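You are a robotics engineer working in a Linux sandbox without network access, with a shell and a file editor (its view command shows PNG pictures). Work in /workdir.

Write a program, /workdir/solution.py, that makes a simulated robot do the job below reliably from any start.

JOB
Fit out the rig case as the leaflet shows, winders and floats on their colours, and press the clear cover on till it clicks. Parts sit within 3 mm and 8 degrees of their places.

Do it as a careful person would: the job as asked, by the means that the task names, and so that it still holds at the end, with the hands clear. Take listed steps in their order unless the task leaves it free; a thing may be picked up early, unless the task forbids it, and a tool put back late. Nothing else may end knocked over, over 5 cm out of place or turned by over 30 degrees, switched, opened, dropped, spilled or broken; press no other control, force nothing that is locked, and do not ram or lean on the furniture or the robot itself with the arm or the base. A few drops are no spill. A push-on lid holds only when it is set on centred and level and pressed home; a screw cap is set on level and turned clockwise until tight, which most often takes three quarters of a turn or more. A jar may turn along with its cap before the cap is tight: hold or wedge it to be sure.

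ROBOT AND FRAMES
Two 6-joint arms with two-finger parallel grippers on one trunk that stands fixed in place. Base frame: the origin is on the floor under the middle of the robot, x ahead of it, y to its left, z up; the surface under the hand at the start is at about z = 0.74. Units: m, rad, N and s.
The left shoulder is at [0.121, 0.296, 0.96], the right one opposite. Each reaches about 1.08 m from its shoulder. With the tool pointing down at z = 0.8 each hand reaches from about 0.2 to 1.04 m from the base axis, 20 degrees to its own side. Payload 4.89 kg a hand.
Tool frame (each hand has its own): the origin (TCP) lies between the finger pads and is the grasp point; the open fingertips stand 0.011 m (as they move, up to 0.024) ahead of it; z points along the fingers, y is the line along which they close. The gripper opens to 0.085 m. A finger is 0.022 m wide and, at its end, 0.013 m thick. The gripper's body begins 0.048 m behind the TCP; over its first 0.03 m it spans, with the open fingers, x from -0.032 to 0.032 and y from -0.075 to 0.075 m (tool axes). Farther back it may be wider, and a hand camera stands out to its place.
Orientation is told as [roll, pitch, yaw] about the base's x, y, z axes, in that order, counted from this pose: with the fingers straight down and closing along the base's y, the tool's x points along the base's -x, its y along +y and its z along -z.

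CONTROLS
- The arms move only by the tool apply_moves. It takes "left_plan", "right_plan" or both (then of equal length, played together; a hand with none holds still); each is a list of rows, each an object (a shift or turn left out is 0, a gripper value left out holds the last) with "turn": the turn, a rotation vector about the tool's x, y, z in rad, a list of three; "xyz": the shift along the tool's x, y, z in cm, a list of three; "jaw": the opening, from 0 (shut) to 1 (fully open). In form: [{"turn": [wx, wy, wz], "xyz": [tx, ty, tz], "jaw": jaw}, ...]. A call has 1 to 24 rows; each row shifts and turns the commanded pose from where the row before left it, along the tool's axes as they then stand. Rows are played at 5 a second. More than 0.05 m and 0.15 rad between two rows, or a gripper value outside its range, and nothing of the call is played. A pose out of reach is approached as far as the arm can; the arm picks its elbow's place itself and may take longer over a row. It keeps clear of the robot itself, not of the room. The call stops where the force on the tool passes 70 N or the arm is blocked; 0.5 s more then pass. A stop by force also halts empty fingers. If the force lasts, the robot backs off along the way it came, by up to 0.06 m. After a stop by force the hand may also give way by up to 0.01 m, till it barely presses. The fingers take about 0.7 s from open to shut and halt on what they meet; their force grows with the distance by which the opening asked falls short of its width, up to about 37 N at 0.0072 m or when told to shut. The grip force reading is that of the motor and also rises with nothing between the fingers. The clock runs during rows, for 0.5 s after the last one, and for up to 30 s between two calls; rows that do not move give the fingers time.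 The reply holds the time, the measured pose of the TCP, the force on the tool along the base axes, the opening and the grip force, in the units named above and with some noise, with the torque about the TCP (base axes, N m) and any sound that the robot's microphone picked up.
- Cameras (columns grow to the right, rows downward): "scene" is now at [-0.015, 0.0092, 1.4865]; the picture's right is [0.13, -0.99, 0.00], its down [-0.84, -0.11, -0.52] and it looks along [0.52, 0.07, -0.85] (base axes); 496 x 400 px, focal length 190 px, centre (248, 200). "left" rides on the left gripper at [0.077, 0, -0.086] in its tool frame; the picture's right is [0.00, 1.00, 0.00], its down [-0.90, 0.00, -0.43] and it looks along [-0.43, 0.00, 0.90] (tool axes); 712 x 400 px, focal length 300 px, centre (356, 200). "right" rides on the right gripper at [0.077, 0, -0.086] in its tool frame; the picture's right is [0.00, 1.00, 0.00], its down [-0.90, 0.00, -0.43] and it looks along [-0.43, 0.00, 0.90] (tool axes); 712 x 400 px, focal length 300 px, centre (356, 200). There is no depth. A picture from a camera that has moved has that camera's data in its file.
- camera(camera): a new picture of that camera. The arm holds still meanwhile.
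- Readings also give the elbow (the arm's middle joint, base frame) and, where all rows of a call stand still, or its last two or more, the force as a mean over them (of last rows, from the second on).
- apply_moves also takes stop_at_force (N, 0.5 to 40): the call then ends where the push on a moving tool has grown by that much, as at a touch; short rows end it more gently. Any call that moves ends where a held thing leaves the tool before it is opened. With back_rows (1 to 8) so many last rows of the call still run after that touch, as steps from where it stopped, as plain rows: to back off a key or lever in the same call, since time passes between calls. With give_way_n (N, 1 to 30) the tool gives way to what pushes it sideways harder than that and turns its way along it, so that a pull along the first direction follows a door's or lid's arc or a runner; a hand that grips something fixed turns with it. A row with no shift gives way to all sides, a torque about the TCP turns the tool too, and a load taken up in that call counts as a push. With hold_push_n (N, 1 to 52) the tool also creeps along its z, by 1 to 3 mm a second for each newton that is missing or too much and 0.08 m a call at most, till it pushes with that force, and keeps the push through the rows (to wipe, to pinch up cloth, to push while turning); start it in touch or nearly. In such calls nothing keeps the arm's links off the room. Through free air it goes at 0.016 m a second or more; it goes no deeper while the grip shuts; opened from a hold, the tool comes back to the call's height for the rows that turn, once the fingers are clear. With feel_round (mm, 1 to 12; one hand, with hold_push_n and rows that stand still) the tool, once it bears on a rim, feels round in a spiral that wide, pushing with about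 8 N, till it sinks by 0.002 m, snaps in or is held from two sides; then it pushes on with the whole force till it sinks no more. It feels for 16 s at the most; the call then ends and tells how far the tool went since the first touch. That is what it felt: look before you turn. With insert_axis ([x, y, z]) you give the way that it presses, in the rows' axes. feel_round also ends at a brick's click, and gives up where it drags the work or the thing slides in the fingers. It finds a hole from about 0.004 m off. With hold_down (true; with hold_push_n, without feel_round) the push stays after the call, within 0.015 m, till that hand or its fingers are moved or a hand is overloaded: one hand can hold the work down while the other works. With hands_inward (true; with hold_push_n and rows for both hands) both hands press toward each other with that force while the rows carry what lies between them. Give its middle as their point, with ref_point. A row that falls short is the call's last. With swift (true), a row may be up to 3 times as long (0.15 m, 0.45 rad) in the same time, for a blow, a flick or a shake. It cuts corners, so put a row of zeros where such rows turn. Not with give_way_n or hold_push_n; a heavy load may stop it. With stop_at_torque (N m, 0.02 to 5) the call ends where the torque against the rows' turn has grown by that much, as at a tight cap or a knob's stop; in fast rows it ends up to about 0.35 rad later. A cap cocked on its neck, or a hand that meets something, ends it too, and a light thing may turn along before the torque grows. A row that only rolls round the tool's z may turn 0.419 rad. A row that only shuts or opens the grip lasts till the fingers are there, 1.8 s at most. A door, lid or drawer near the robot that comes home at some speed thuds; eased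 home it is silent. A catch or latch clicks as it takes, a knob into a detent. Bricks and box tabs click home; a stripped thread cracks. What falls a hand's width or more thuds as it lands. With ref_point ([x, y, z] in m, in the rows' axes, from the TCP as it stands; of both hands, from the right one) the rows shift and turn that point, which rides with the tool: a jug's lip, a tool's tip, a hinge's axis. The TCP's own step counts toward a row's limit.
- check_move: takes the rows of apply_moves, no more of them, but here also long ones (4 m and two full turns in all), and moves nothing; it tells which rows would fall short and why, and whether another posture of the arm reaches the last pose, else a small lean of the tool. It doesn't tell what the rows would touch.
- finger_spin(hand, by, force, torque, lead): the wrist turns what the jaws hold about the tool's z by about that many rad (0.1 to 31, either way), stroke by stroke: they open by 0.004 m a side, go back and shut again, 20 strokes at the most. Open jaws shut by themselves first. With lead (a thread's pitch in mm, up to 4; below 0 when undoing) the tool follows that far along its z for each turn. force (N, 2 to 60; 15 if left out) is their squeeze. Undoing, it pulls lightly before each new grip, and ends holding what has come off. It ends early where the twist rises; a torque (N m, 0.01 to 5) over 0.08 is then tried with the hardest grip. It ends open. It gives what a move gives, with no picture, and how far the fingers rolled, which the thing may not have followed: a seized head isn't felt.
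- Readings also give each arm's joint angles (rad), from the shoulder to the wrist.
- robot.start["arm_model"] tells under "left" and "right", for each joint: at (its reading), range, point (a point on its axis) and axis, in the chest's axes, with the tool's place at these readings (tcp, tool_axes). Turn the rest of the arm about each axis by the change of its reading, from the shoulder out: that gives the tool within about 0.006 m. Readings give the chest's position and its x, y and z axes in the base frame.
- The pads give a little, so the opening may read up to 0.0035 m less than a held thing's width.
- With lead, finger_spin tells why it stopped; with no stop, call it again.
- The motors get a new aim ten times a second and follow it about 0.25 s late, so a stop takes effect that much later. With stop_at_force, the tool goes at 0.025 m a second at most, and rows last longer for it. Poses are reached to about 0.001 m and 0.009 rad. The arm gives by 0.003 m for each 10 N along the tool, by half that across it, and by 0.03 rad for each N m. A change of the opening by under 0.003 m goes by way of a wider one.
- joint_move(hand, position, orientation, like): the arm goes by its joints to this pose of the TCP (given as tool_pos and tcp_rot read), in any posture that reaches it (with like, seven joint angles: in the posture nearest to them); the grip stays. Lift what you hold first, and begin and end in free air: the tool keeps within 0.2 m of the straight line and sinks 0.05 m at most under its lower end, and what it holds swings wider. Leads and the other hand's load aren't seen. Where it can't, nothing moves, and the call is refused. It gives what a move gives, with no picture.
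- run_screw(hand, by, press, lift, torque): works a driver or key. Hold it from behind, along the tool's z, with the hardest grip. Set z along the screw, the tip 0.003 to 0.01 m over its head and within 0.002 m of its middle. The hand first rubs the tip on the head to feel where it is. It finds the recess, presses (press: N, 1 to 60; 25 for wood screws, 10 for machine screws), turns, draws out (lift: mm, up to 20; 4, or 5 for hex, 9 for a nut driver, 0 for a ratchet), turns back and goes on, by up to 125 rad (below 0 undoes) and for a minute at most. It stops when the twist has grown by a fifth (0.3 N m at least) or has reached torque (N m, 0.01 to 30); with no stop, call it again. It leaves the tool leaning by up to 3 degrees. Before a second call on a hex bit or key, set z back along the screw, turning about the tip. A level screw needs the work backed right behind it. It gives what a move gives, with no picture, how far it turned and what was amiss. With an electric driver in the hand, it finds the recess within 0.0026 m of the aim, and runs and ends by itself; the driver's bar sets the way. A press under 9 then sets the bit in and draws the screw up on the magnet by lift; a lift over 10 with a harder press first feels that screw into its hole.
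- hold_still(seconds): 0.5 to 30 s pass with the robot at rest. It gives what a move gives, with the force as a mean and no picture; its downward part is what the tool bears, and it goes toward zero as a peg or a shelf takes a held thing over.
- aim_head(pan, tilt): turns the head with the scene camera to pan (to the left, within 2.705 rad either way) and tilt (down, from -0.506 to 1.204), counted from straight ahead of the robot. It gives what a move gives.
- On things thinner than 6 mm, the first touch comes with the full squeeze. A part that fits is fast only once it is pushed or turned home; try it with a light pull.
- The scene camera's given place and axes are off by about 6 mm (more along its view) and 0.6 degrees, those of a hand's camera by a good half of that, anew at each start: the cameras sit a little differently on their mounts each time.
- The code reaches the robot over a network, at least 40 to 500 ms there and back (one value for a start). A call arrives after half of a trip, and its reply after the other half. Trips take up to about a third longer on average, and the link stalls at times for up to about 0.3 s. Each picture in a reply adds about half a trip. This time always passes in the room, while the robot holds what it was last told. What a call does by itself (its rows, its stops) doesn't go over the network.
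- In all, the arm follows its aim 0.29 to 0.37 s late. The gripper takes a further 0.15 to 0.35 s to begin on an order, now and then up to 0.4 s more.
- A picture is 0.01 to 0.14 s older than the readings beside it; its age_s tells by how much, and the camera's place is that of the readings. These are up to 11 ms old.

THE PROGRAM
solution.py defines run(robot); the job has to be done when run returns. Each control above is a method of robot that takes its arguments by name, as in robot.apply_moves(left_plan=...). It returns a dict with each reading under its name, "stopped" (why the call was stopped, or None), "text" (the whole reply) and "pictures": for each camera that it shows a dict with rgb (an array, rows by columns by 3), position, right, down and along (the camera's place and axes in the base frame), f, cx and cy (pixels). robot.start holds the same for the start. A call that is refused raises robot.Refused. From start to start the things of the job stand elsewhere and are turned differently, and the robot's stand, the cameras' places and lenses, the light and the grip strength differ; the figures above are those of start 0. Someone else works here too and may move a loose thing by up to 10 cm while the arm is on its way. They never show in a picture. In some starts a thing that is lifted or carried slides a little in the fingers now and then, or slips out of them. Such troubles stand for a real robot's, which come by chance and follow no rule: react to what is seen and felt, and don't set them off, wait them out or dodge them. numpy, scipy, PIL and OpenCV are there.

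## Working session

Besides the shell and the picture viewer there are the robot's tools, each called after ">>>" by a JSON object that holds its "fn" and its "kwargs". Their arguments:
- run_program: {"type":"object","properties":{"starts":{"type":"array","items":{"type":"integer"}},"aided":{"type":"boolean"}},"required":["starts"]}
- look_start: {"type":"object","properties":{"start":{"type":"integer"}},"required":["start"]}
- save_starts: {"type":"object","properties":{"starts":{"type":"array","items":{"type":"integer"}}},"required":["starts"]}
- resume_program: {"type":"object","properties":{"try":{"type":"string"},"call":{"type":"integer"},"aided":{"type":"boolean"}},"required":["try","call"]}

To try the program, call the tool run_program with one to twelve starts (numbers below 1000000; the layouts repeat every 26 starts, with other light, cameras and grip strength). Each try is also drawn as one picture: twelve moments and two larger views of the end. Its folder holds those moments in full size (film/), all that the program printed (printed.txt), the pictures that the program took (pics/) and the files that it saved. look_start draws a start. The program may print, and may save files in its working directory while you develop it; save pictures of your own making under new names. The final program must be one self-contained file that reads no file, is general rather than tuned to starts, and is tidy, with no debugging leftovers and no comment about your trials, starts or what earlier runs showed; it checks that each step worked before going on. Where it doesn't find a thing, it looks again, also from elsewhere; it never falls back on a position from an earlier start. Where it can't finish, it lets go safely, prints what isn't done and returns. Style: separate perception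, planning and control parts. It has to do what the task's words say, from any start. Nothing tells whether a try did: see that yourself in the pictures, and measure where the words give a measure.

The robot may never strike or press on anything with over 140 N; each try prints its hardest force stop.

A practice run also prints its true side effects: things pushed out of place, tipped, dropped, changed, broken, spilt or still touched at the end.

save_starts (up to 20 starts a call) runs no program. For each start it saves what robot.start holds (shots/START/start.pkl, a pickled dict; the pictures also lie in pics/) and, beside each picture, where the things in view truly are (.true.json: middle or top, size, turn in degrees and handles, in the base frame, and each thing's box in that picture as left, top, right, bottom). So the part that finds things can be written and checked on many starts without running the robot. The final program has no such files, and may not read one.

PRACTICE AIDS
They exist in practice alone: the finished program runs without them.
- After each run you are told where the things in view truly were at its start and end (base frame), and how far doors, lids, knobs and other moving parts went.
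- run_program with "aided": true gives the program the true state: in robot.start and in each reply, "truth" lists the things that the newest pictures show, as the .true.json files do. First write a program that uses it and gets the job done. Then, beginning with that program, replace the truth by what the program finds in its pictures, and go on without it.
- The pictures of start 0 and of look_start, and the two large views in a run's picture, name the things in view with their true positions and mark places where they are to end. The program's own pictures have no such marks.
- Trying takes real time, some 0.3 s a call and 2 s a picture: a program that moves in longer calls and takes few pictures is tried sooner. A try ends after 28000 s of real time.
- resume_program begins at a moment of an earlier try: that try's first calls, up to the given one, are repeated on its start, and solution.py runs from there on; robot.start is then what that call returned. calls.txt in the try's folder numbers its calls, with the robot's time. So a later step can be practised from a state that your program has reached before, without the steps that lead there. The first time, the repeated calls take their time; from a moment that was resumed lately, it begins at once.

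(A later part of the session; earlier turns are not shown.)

View /workdir/v/a.png

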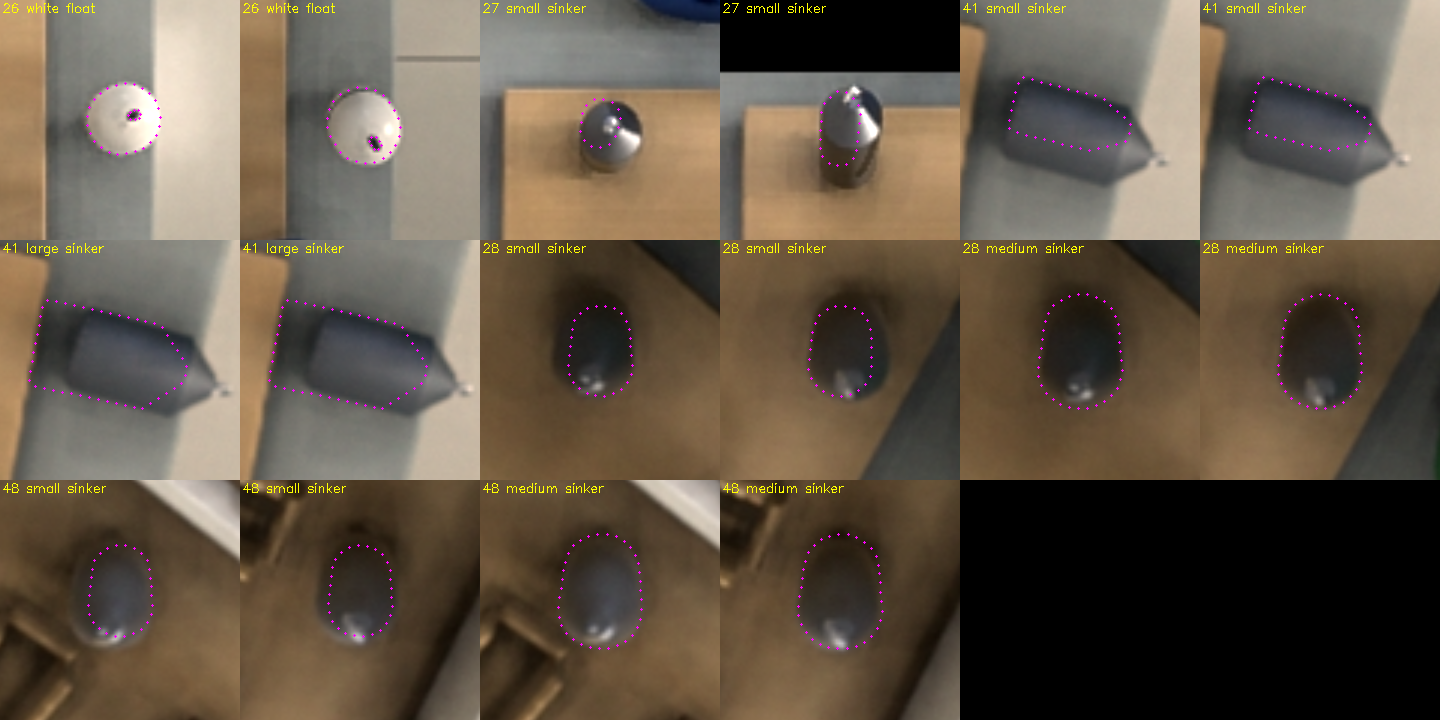

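```bash
cd /workdir; ls -la . src dev; wc -l src/*.py; cat src/a_geometry.py src/b1_models.py src/b2_shapes.py
```

```text
.:
total 48
drwxr-xr-x  9 agent agent 4096 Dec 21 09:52 .
drwxr-xr-x 22 root  root  4096 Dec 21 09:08 ..
drwxr-xr-x  2 agent agent 4096 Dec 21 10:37 dev
drwxr-xr-x  2 agent agent 4096 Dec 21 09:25 pics
drwxr-xr-x 27 agent agent 4096 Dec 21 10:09 runs
drwxr-xr-x 28 agent agent 4096 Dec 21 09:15 shots
-rw-r--r--  1 agent agent 8102 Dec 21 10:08 solution.py
drwxr-xr-x  2 agent agent 4096 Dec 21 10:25 src
drwxr-xr-x  3 agent agent 4096 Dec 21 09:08 start0
-rw-r--r--  1 agent agent  498 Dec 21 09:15 tab.py
drwxr-xr-x  2 agent agent 4096 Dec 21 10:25 v

dev:
total 6760
drwxr-xr-x 2 agent agent    4096 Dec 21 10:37 .
drwxr-xr-x 9 agent agent    4096 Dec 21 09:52 ..
-rw-r--r-- 1 agent agent    3645 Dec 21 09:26 ba.py
-rw-r--r-- 1 agent agent    1971 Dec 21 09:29 ba2.py
-rw-r--r-- 1 agent agent    2165 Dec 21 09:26 base.py
-rw-r--r-- 1 agent agent    7660 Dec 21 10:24 cal.pk
-rw-r--r-- 1 agent agent    4240 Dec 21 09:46 collect.py
-rw-r--r-- 1 agent agent     930 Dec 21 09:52 ds.py
-rw-r--r-- 1 agent agent    1365 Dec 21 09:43 exp.py
-rw-r--r-- 1 agent agent   28898 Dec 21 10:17 fits.pk
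-rw-r--r-- 1 agent agent 6749139 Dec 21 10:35 lead.pk
-rw-r--r-- 1 agent agent     880 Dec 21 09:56 lib.py
-rw-r--r-- 1 agent agent     458 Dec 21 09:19 mont.py
-rw-r--r-- 1 agent agent    2089 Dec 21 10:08 reach.py
-rw-r--r-- 1 agent agent    1022 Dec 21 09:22 t1.py
-rw-r--r-- 1 agent agent     520 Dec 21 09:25 t2.py
-rw-r--r-- 1 agent agent     240 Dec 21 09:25 t3.py
-rw-r--r-- 1 agent agent    2158 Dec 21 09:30 t4.py
-rw-r--r-- 1 agent agent     681 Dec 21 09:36 t5.py
-rw-r--r-- 1 agent agent     568 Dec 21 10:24 t_board.py
-rw-r--r-- 1 agent agent    1246 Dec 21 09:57 t_case.py
-rw-r--r-- 1 agent agent    1575 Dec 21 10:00 t_case2.py
-rw-r--r-- 1 agent agent    2183 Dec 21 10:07 t_col.py
-rw-r--r-- 1 agent agent    1162 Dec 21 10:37 t_dbg.py
-rw-r--r-- 1 agent agent     880 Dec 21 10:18 t_draw.py
-rw-r--r-- 1 agent agent    2783 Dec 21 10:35 t_lead.py
-rw-r--r-- 1 agent agent     940 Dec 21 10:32 t_ly.py
-rw-r--r-- 1 agent agent    2163 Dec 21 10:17 t_parts.py
-rw-r--r-- 1 agent agent     854 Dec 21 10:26 t_pres.py
-rw-r--r-- 1 agent agent    1454 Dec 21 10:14 t_reach.py
-rw-r--r-- 1 agent agent    3190 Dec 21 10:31 t_search.py
-rw-r--r-- 1 agent agent     511 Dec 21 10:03 t_zoom.py
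-rw-r--r-- 1 agent agent     313 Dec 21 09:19 up.py
-rw-r--r-- 1 agent agent    1916 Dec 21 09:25 vis0.py

src:
total 60
drwxr-xr-x 2 agent agent 4096 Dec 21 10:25 .
drwxr-xr-x 9 agent agent 4096 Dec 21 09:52 ..
-rw-r--r-- 1 agent agent 2364 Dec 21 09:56 a_geometry.py
-rw-r--r-- 1 agent agent 2459 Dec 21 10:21 b1_models.py
-rw-r--r-- 1 agent agent 2721 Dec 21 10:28 b2_shapes.py
-rw-r--r-- 1 agent agent 7636 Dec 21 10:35 c1_camera.py
-rw-r--r-- 1 agent agent 3695 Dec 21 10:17 c2_case.py
-rw-r--r-- 1 agent agent 8467 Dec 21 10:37 c3_things.py
-rw-r--r-- 1 agent agent 9253 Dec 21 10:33 c4_scene.py
-rw-r--r-- 1 agent agent 3649 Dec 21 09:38 d_kinematics.py
   90 src/a_geometry.py
   61 src/b1_models.py
   67 src/b2_shapes.py
  171 src/c1_camera.py
   69 src/c2_case.py
  158 src/c3_things.py
  179 src/c4_scene.py
   69 src/d_kinematics.py
  864 total
import functools
import itertools

import cv2
import numpy as np
from scipy.spatial.transform import Rotation

MM = 1e-3
UP = np.array([0.0, 0.0, 1.0])
TOOL_DOWN = np.diag([-1.0, 1.0, -1.0])
HANDS = ("left", "right")


# ---------------------------------------------------------------- geometry

def unit(v):
    v = np.asarray(v, float)
    return v / np.maximum(np.linalg.norm(v, axis=-1, keepdims=True), 1e-12)


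def wrap(angle):
    return (angle + np.pi) % (2 * np.pi) - np.pi


def turn(vector):
    """Rotation matrix (or a stack of them) of a rotation vector."""
    return Rotation.from_rotvec(vector).as_matrix()


def turn_vector(matrix):
    return Rotation.from_matrix(matrix).as_rotvec()


def yawed(angle):
    return turn(np.multiply.outer(angle, UP))


def swing(source, target):
    """Rotation vector of the shortest turn from one direction to another."""
    axis = np.cross(source, target)
    sine = np.linalg.norm(axis)
    if sine < 1e-9:
        if np.dot(source, target) > 0:
            return np.zeros(3)
        return np.pi * unit(np.cross(source, np.eye(3)[np.argmin(np.abs(source))]))
    return axis / sine * np.arctan2(sine, np.dot(source, target))


def angle_between(a, b):
    return float(np.arccos(np.clip(np.dot(unit(a), unit(b)), -1, 1)))


class Pose:
    """A rigid placement: origin p and axes R (as columns)."""

    def __init__(self, p=(0, 0, 0), R=None):
        self.p = np.array(p, float)
        self.R = np.eye(3) if R is None else np.array(R, float)

    def __matmul__(self, other):
        return Pose(self.p + self.R @ other.p, self.R @ other.R)

    def inverse(self):
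        return Pose(-self.R.T @ self.p, self.R.T)

    def outward(self, points):
        """Own coordinates to outer ones."""
        return np.asarray(points) @ self.R.T + self.p

    def inward(self, points):
        return (np.asarray(points) - self.p) @ self.R

    def shifted(self, shift):
        return Pose(self.p + shift, self.R)

    def nudged(self, step):
        """Shifted by step[:3] and turned about its origin by step[3:]."""
        return Pose(self.p + step[:3], turn(step[3:]) @ self.R)

    @property
    def axis(self):
        return self.R[:, 2]

    @property
    def yaw(self):
        return float(np.arctan2(self.R[1, 0], self.R[0, 0]))


def level_pose(x, y, z, yaw):
    return Pose([x, y, z], yawed(yaw))


# ---------------------------------------------------------------- shapes of the things

TABLE = 0.74

# The case, in mm from its middle on the table. Rings are x, y, top and outer radius.
CUPS = np.array([[-93.1, -38, 21.5, 11.15], [-56, -38, 21.5, 13.15], [-15, -38, 21.5, 15.15]])
POSTS = np.array([[50, -38, 19.5, 8.1], [92, -38, 19.5, 8.1]])
TUB_RING = np.array([87, 36, 17.5, 25.2])
RINGS = np.vstack([CUPS, POSTS, TUB_RING])
POCKETS = np.array([[-97.0 + 34 * k, 36] for k in range(5)])
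POCKET_SIDE = (11.5, 20.0, 22.4)
RIM = (119.8, 71.9, 22.7)


def circle(count):
    angles = np.arange(count) * 2 * np.pi / count
    return np.stack([np.cos(angles), np.sin(angles), np.zeros(count)], 1)


def case_edges():
    """Points on the outer top edges of the case's walls, with their outward directions."""
    points, outward = [], []
    for x, y, top, radius in RINGS:
        rays = circle(int(3 * radius) + 8)
        points.append([x, y, top] + radius * rays)
        outward.append(rays)

    def straight(middle, direction, half, spacing):
        along = np.cross(UP, direction)
        points.append(middle + np.outer(np.arange(-half, half + 0.01, spacing), along))
        outward.append(np.tile(direction, (len(points[-1]), 1)))

    for sign in (-1.0, 1.0):
        straight([sign * RIM[0], 0, RIM[2]], [sign, 0, 0], 65, 5)
        straight([0, sign * RIM[1], RIM[2]], [0, sign, 0], 115, 5)
        for x, y in POCKETS:
            straight([x + sign * POCKET_SIDE[0], y, POCKET_SIDE[2]], [sign, 0, 0], 16, 4)
    return np.vstack(points) * MM, np.vstack(outward)


def box_corners(low, high):
    return np.array(list(itertools.product(*zip(low, high))), float)


def fingertip_lead(opening):
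    """How far the fingertips stand ahead of the TCP at this opening."""
    sine = (opening / 2 - 5.2 * MM) / (57.15 * MM)
    return 24.4 * MM - 57.15 * MM * (1 - np.sqrt(1 - sine ** 2))


def finger_boxes(opening):
    """Boxes (low and high corner, tool frame) round both fingers and their links."""
    pad, tip = opening / 2 / MM, fingertip_lead(opening) / MM
    boxes = [((-11, pad, tip - 6), (11, pad + 8, tip)),
             ((-11, pad, tip - 42), (11, pad + 13.5, tip - 6)),
             ((-18, max(pad - 6, 0), tip - 58), (18, pad + 33, tip - 40)),
             ((-19, 0, -100), (19, max(pad + 33, 66), tip - 54))]
    mirrored = [((a[0], -b[1], a[2]), (b[0], -a[1], b[2])) for a, b in boxes]
    return np.array(boxes + mirrored) * MM


def lathe(profile):
    """Points on the rings of a profile of (radius, height) in mm."""
    return np.vstack([radius * circle(40) + [0, 0, height] for radius, height in profile]) * MM


def block(length, width, low, high):
    return box_corners((-length / 2, -width / 2, low), (length / 2, width / 2, high)) * MM


class Shape:
    """A thing's form round its middle: convex pieces, each with the paints that it shows.

    Round things have their axis along z, long ones their length along x."""

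    def __init__(self, kind, size, pieces):
        self.kind, self.pieces = kind, pieces
        self.size = np.array(size) * MM
        self.points = np.vstack([points for points, _ in pieces])
        self.reach = np.linalg.norm(self.points, axis=1).max()
        self.round = kind in ("winder", "tub", "sinker", "float")

    def depth(self, axes):
        """How far it reaches below its middle when turned like this."""
        return -(self.points @ axes[2]).min()


def winder(colour):
    profile = [(25.2, -8), (26, -7.2), (26, 7.2), (25.2, 8)]
    return Shape("winder", (52, 52, 16), [(lathe(profile), (colour, "line"))])


def sinker(diameter):
    radius, half = diameter / 2, 11 + diameter / 2
    profile = [(radius - 1, -half), (radius, 1 - half), (radius, half - 14), (2.5, half - 5)]
    return Shape("sinker", (diameter, diameter, 2 * half), [(lathe(profile), ("lead",))])


def bobber(colour):
    body = [(3, -13), (9, -7.5), (12.4, 1), (12.4, 9), (9, 17.5), (3, 22)]
    return Shape("float", (25, 25, 54), [(lathe(body), (colour,)),
                                         (lathe([(2.5, -27), (2.5, -13)]), ("black",)),
                                         (lathe([(1.5, 22), (1.5, 27)]), ("black",))])


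def divider(length):
    return Shape("divider", (length, 4, 42), [(block(length, 4, -21, 21), ("white", "pale"))])


SHAPES = {
    "long divider": divider(231),
    "short divider": divider(65),
    **{f"{colour} winder": winder(colour) for colour in ("red", "orange", "yellow", "green", "blue")},
    "tub": Shape("tub", (42, 42, 34), [(lathe([(21, 10), (21, 17)]), ("blue",)),
                                       (lathe([(20, -17), (20, 10)]), ("white", "pale"))]),
    "small sinker": sinker(14),
    "medium sinker": sinker(18),
    "large sinker": sinker(22),
    "orange float": bobber("orange"),
    "white float": bobber("white"),
    "cover": Shape("cover", (247, 151, 84), [(block(88, 14, 30, 42), ("black",))]),
}
BOARD = Shape("board", (340, 280, 9), [(block(340, 280, 0, 9), ("wood",))])
BOARD_TOP = TABLE + 9 * MM
HOLDERS = {"long divider": (0.0, 0.02, 0.03), "short divider": (-0.07, -0.105, 0.03)}
LEAFLET_WIDTH, LEAFLET_DEPTH, LEAFLET_HEIGHT = 0.42, 0.19, 0.265
```

```bash
cd /workdir; cat src/c1_camera.py src/c2_case.py
```

```text
# ---------------------------------------------------------------- perception: cameras

TABLE_GREENNESS = 0.04


def above(value, limit, width):
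    return np.clip((value - limit) / width + 0.5, 0, 1)


def below(value, limit, width):
    return 1 - above(value, limit, width)


def greenness(red, blue):
    return -0.77 * red - 0.64 * blue


def warmth(red, blue):
    return 0.64 * red - 0.77 * blue


def grey(red, blue):
    return below(np.abs(warmth(red, blue) - 0.03), 0.22, 0.1) * below(np.abs(greenness(red, blue)), 0.13, 0.06)


def neutral(red, blue):
    return grey(red, blue) * below(greenness(red, blue), 0.018, 0.022)


PAINTS = {
    "red": lambda r, b, v: above(r, 0.6, 0.3) * above(b + 0.42 * r, 0, 0.15),
    "orange": lambda r, b, v: above(r, 0.47, 0.14) * below(b + 0.42 * r, 0, 0.15),
    "yellow": lambda r, b, v: below(b, -0.8, 0.25) * below(np.abs(r - 0.13), 0.3, 0.12),
    "green": lambda r, b, v: below(r, -0.4, 0.3) * below(b - 0.5 * r, 0, 0.15),
    "blue": lambda r, b, v: above(b, 0.3, 0.2) * below(r, -0.05, 0.1),
    "line": lambda r, b, v: below(r, -0.4, 0.3) * above(b - 0.5 * r, 0, 0.15) * below(b, 0.2, 0.2),
    "wood": lambda r, b, v: below(np.abs(r - 0.27), 0.15, 0.06) * below(np.abs(b + 0.47), 0.25, 0.08),
    "table": lambda r, b, v: grey(r, b) * above(greenness(r, b), 0.015, 0.015) * below(v, 1.45, 0.2),
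    "white": lambda r, b, v: np.maximum(grey(r, b) * above(v, 1.35, 0.3),
                                        grey(r, b) * above(warmth(r, b) - 2 * greenness(r, b), 0.025, 0.05) * above(v, 0.9, 0.3)),
    "pale": lambda r, b, v: neutral(r, b) * above(v, 0.65, 0.3),
    "lead": lambda r, b, v: (below(np.log(v) + 8 * greenness(r, b) + 0.6 * warmth(r, b), -0.24, 0.64)
                             * below(np.hypot(r, b), 0.4, 0.2)),
    "black": lambda r, b, v: below(np.hypot(r, b), 0.5, 0.3) * below(v, 0.62, 0.25),
}


class Camera:
    """A hand camera: its place on the tool and its white balance, both refined on the case."""

    def __init__(self, picture, tool):
        axes = np.array([picture["right"], picture["down"], picture["along"]]).T
        self.given = tool.inverse() @ Pose(picture["position"], turn(turn_vector(axes)))
        self.mount = self.given
        self.gains = np.ones(3, np.float32)


class View:
    """One picture of a hand camera, with the pose and opening of the hand that took it."""

    def __init__(self, picture, camera, tool, opening):
        self.raw = np.asarray(picture["rgb"])
        self.focal = picture["f"]
        self.middle = np.array([picture["cx"], picture["cy"]]) - 0.5
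        self.camera, self.tool, self.opening = camera, tool, opening
        self.maps = {}

    @property
    def pose(self):
        return self.tool @ self.camera.mount

    def rgb(self):
        return self.raw.astype(np.float32) * self.camera.gains

    def brightness(self):
        return np.log(self.raw.max(2).astype(np.float32) + 10)

    def tones(self):
        """Red and blue against green (as logarithms), and brightness against the work surface."""
        smooth = cv2.GaussianBlur(self.rgb, (0, 0), 0.7) + 4
        red, blue = (cv2.GaussianBlur(np.log(smooth[..., k] / smooth[..., 1]), (0, 0), 0.6) for k in (0, 2))
        value = smooth.max(2)
        table = (PAINTS["table"](red, blue, 1) * self.clear > 0.3)
        surface = table | (PAINTS["wood"](red, blue, 1) * self.clear > 0.5)
        level = np.median(value[surface] if surface.mean() > 0.03 else value[self.clear > 0])
        if table.mean() > 0.08:
            tint = np.clip(np.median(greenness(red, blue)[table]) - TABLE_GREENNESS, -0.015, 0.02)
            red, blue = red + 0.77 * tint, blue + 0.64 * tint
        return red, blue, value / level

    def glints(self):
        """How strongly (0 to 1) a small bright spot shines at or next to each pixel."""
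        spots = np.minimum(*(cv2.morphologyEx(self.brightness, cv2.MORPH_TOPHAT, np.ones(line))
                             for line in ((1, 9), (9, 1))))
        return np.clip(cv2.GaussianBlur(cv2.dilate(spots, np.ones((5, 5))), (0, 0), 1) / 0.5, 0, 1)

    def paint(self, *names):
        """How well (0 to 1) each pixel matches one of these paints."""
        if names not in self.maps:
            self.maps[names] = np.minimum(sum(PAINTS[name](*self.tones) for name in names), 1)
        return self.maps[names]

    def clear(self):
        """1 where the picture isn't taken up by the hand's own fingers."""
        fingers = [self.tool.outward(box_corners(*box)) for box in finger_boxes(self.opening)]
        return 1 - self.covered(fingers, 4)

    def covered(self, bodies, margin):
        """1 in and round the outlines of convex bodies, each given by its corner points."""
        mask = np.zeros(self.raw.shape[:2], np.float32)
        for corners in bodies:
            outline = cv2.convexHull(np.round(self.project(corners)).astype(np.int32))
            cv2.fillConvexPoly(mask, outline, 1)
        return cv2.dilate(mask, np.ones((2 * margin + 1,) * 2, np.uint8))

    def project(self, points):
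        local = self.pose.inward(points)
        return self.focal * local[..., :2] / np.maximum(local[..., 2:], 0.01) + self.middle

    def sample(self, image, pixels):
        """The image's values at the pixels; 0 outside of it."""
        form = pixels.shape[:-1] + image.shape[2:]
        if pixels.size == 0:
            return np.zeros(form, np.float32)
        grid = pixels.astype(np.float32).reshape(-1, *pixels.shape[-2:])
        return cv2.remap(image, grid, None, cv2.INTER_LINEAR).reshape(form)

    def at(self, image, points):
        return self.sample(image, self.project(points))

    def slopes(self, points, normals):
        """How far each point's pixel moves along its normal for a shift of the point."""
        pose = self.pose
        local = pose.inward(points)
        along = -(normals * local[:, :2]).sum(1) / local[:, 2]
        return (np.column_stack([normals, along]) * self.focal / local[:, 2:]) @ pose.R.T


def floor_grid(low, high, height, step):
    """Points of a level grid, indexed by y and x."""
    x, y = np.meshgrid(np.arange(low[0], high[0], step), np.arange(low[1], high[1], step))
    return np.stack([x, y, np.full_like(x, height)], -1)


def best_offsets(strength, offsets, reach, merit=1.0):
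    """Place, index and height of each row's best peak, preferring those near the middle."""
    peaks = np.zeros(strength.shape, bool)
    peaks[:, 1:-1] = (strength[:, 1:-1] >= strength[:, :-2]) & (strength[:, 1:-1] > strength[:, 2:])
    nearness = np.exp(-0.5 * (offsets / (0.8 * reach)) ** 2)
    best = (peaks * np.sqrt(np.maximum(strength, 0)) * merit * nearness).argmax(1)
    index = np.arange(len(best)), best.clip(1, len(offsets) - 2)
    before, peak, after = (strength[index[0], index[1] + k] for k in (-1, 0, 1))
    between = np.clip((before - after) / np.minimum(2 * (before - 2 * peak + after), -1e-6), -1, 1)
    return offsets[best] + between * (offsets[1] - offsets[0]), index, peak * peaks[index]


def robust_step(jacobian, misses, scale, stiffness, strain):
    """Gauss-Newton step on the misses, with springs of this stiffness against the strain."""
    step = np.zeros(jacobian.shape[1])
    for _ in range(4):
        weighted = jacobian.T / (1 + ((misses - jacobian @ step) / scale) ** 2)
        step = np.linalg.solve(weighted @ jacobian + np.diag(stiffness),
                               weighted @ misses - stiffness * strain)
    return step


# ---------------------------------------------------------------- perception: the case

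CASE_POINTS, CASE_OUTWARD = case_edges()


def spot_case(views, low, high):
    """The level pose within these bounds at which the case's walls best match bright ridges."""
    step, half = 2 * MM, 75
    grid = floor_grid(np.subtract(low, half * step), np.add(high, half * step), TABLE + 21 * MM, step)
    ridges = 0
    for view in views:
        flat = view.at(view.brightness, grid)
        seen = cv2.erode(view.at(view.clear, grid), np.ones((7, 7), np.uint8))
        contrast = cv2.GaussianBlur(flat, (0, 0), 0.6) - cv2.GaussianBlur(flat, (0, 0), 2.0)
        ridges = ridges + seen * np.tanh(contrast / 0.08)
    best = (-np.inf, None)
    for yaw in np.radians(np.arange(0, 360, 2)):
        crests = (CASE_POINTS - 1.5 * MM * CASE_OUTWARD) @ yawed(yaw).T
        columns, rows = np.round(crests[:, :2] / step).astype(int).T + half
        template = np.zeros((2 * half + 1,) * 2, np.float32)
        np.add.at(template, (rows, columns), 1)
        _, score, _, (column, row) = cv2.minMaxLoc(cv2.matchTemplate(ridges, template, cv2.TM_CCORR))
        if score > best[0]:
            best = score, level_pose(*grid[row + half, column + half, :2], TABLE, yaw)
    return best[1]


def match_case(view, case, clear, reach):
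    """The case's edge points in sight: those met in the picture, where, and along which normals."""
    points, outward = case.outward(CASE_POINTS), CASE_OUTWARD @ case.R.T
    pixels = view.project(points)
    along = view.project(points + 1e-4 * np.cross(UP, outward)) - pixels
    normals = unit(along[:, ::-1] * [-1, 1])
    offsets = np.arange(-reach - 0.5, reach + 0.51, 0.25)
    profile = view.sample(view.brightness, pixels[:, None] + offsets[:, None] * normals[:, None])
    misses, _, drop = best_offsets(profile[:, :-4] - profile[:, 4:], offsets[2:-2], reach)
    sighted = view.sample(clear, pixels) > 0.99
    met = sighted & (drop > 0.05)
    return CASE_POINTS[met], (pixels + misses[:, None] * normals)[met], normals[met], sighted.sum()


def fit_case(views, guesses, bodies=(), calibrate=False):
    """The case's pose from a guess for each view, and the share of its edges that are met.

    With calibrate, the camera's mount is fitted along with it."""
    camera, case = views[0].camera, guesses[0]
    clears = [view.clear * (1 - view.covered(bodies, 2)) for view in views]
    stiffness = np.r_[1, 1, 1e12, 1e12, 1e12, 1, np.full(6, 1e4 if calibrate else 1e12)]
    for reach, scale in ((5, 4), (4, 2), (3, 1), (3, 0.6), (2, 0.4), (2, 0.4)):
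        rows, misses, sighted = [], [], 0
        for view, guess, clear in zip(views, guesses, clears):
            own, pixels, normals, count = match_case(view, guess, clear, reach)
            points = case.outward(own)
            slopes = view.slopes(points, normals)
            rows.append(np.hstack([slopes, np.cross(points - case.p, slopes), -slopes @ view.tool.R,
                                   -np.cross(points - view.pose.p, slopes) @ view.tool.R]))
            misses.append(((pixels - view.project(points)) * normals).sum(1))
            sighted += count
        misses = np.concatenate(misses)
        strain = np.r_[np.zeros(6), camera.mount.p - camera.given.p,
                       turn_vector(camera.mount.R @ camera.given.R.T)] * calibrate
        step = robust_step(np.vstack(rows), misses, scale, stiffness, strain)
        case = level_pose(*(case.p + step[:3])[:2], TABLE, case.yaw + step[5])
        guesses = [case] * len(views)
        if calibrate:
            camera.mount = camera.mount.nudged(step[6:])
    return case, np.sum(np.abs(misses) < 0.8) / max(sighted, 150)
```

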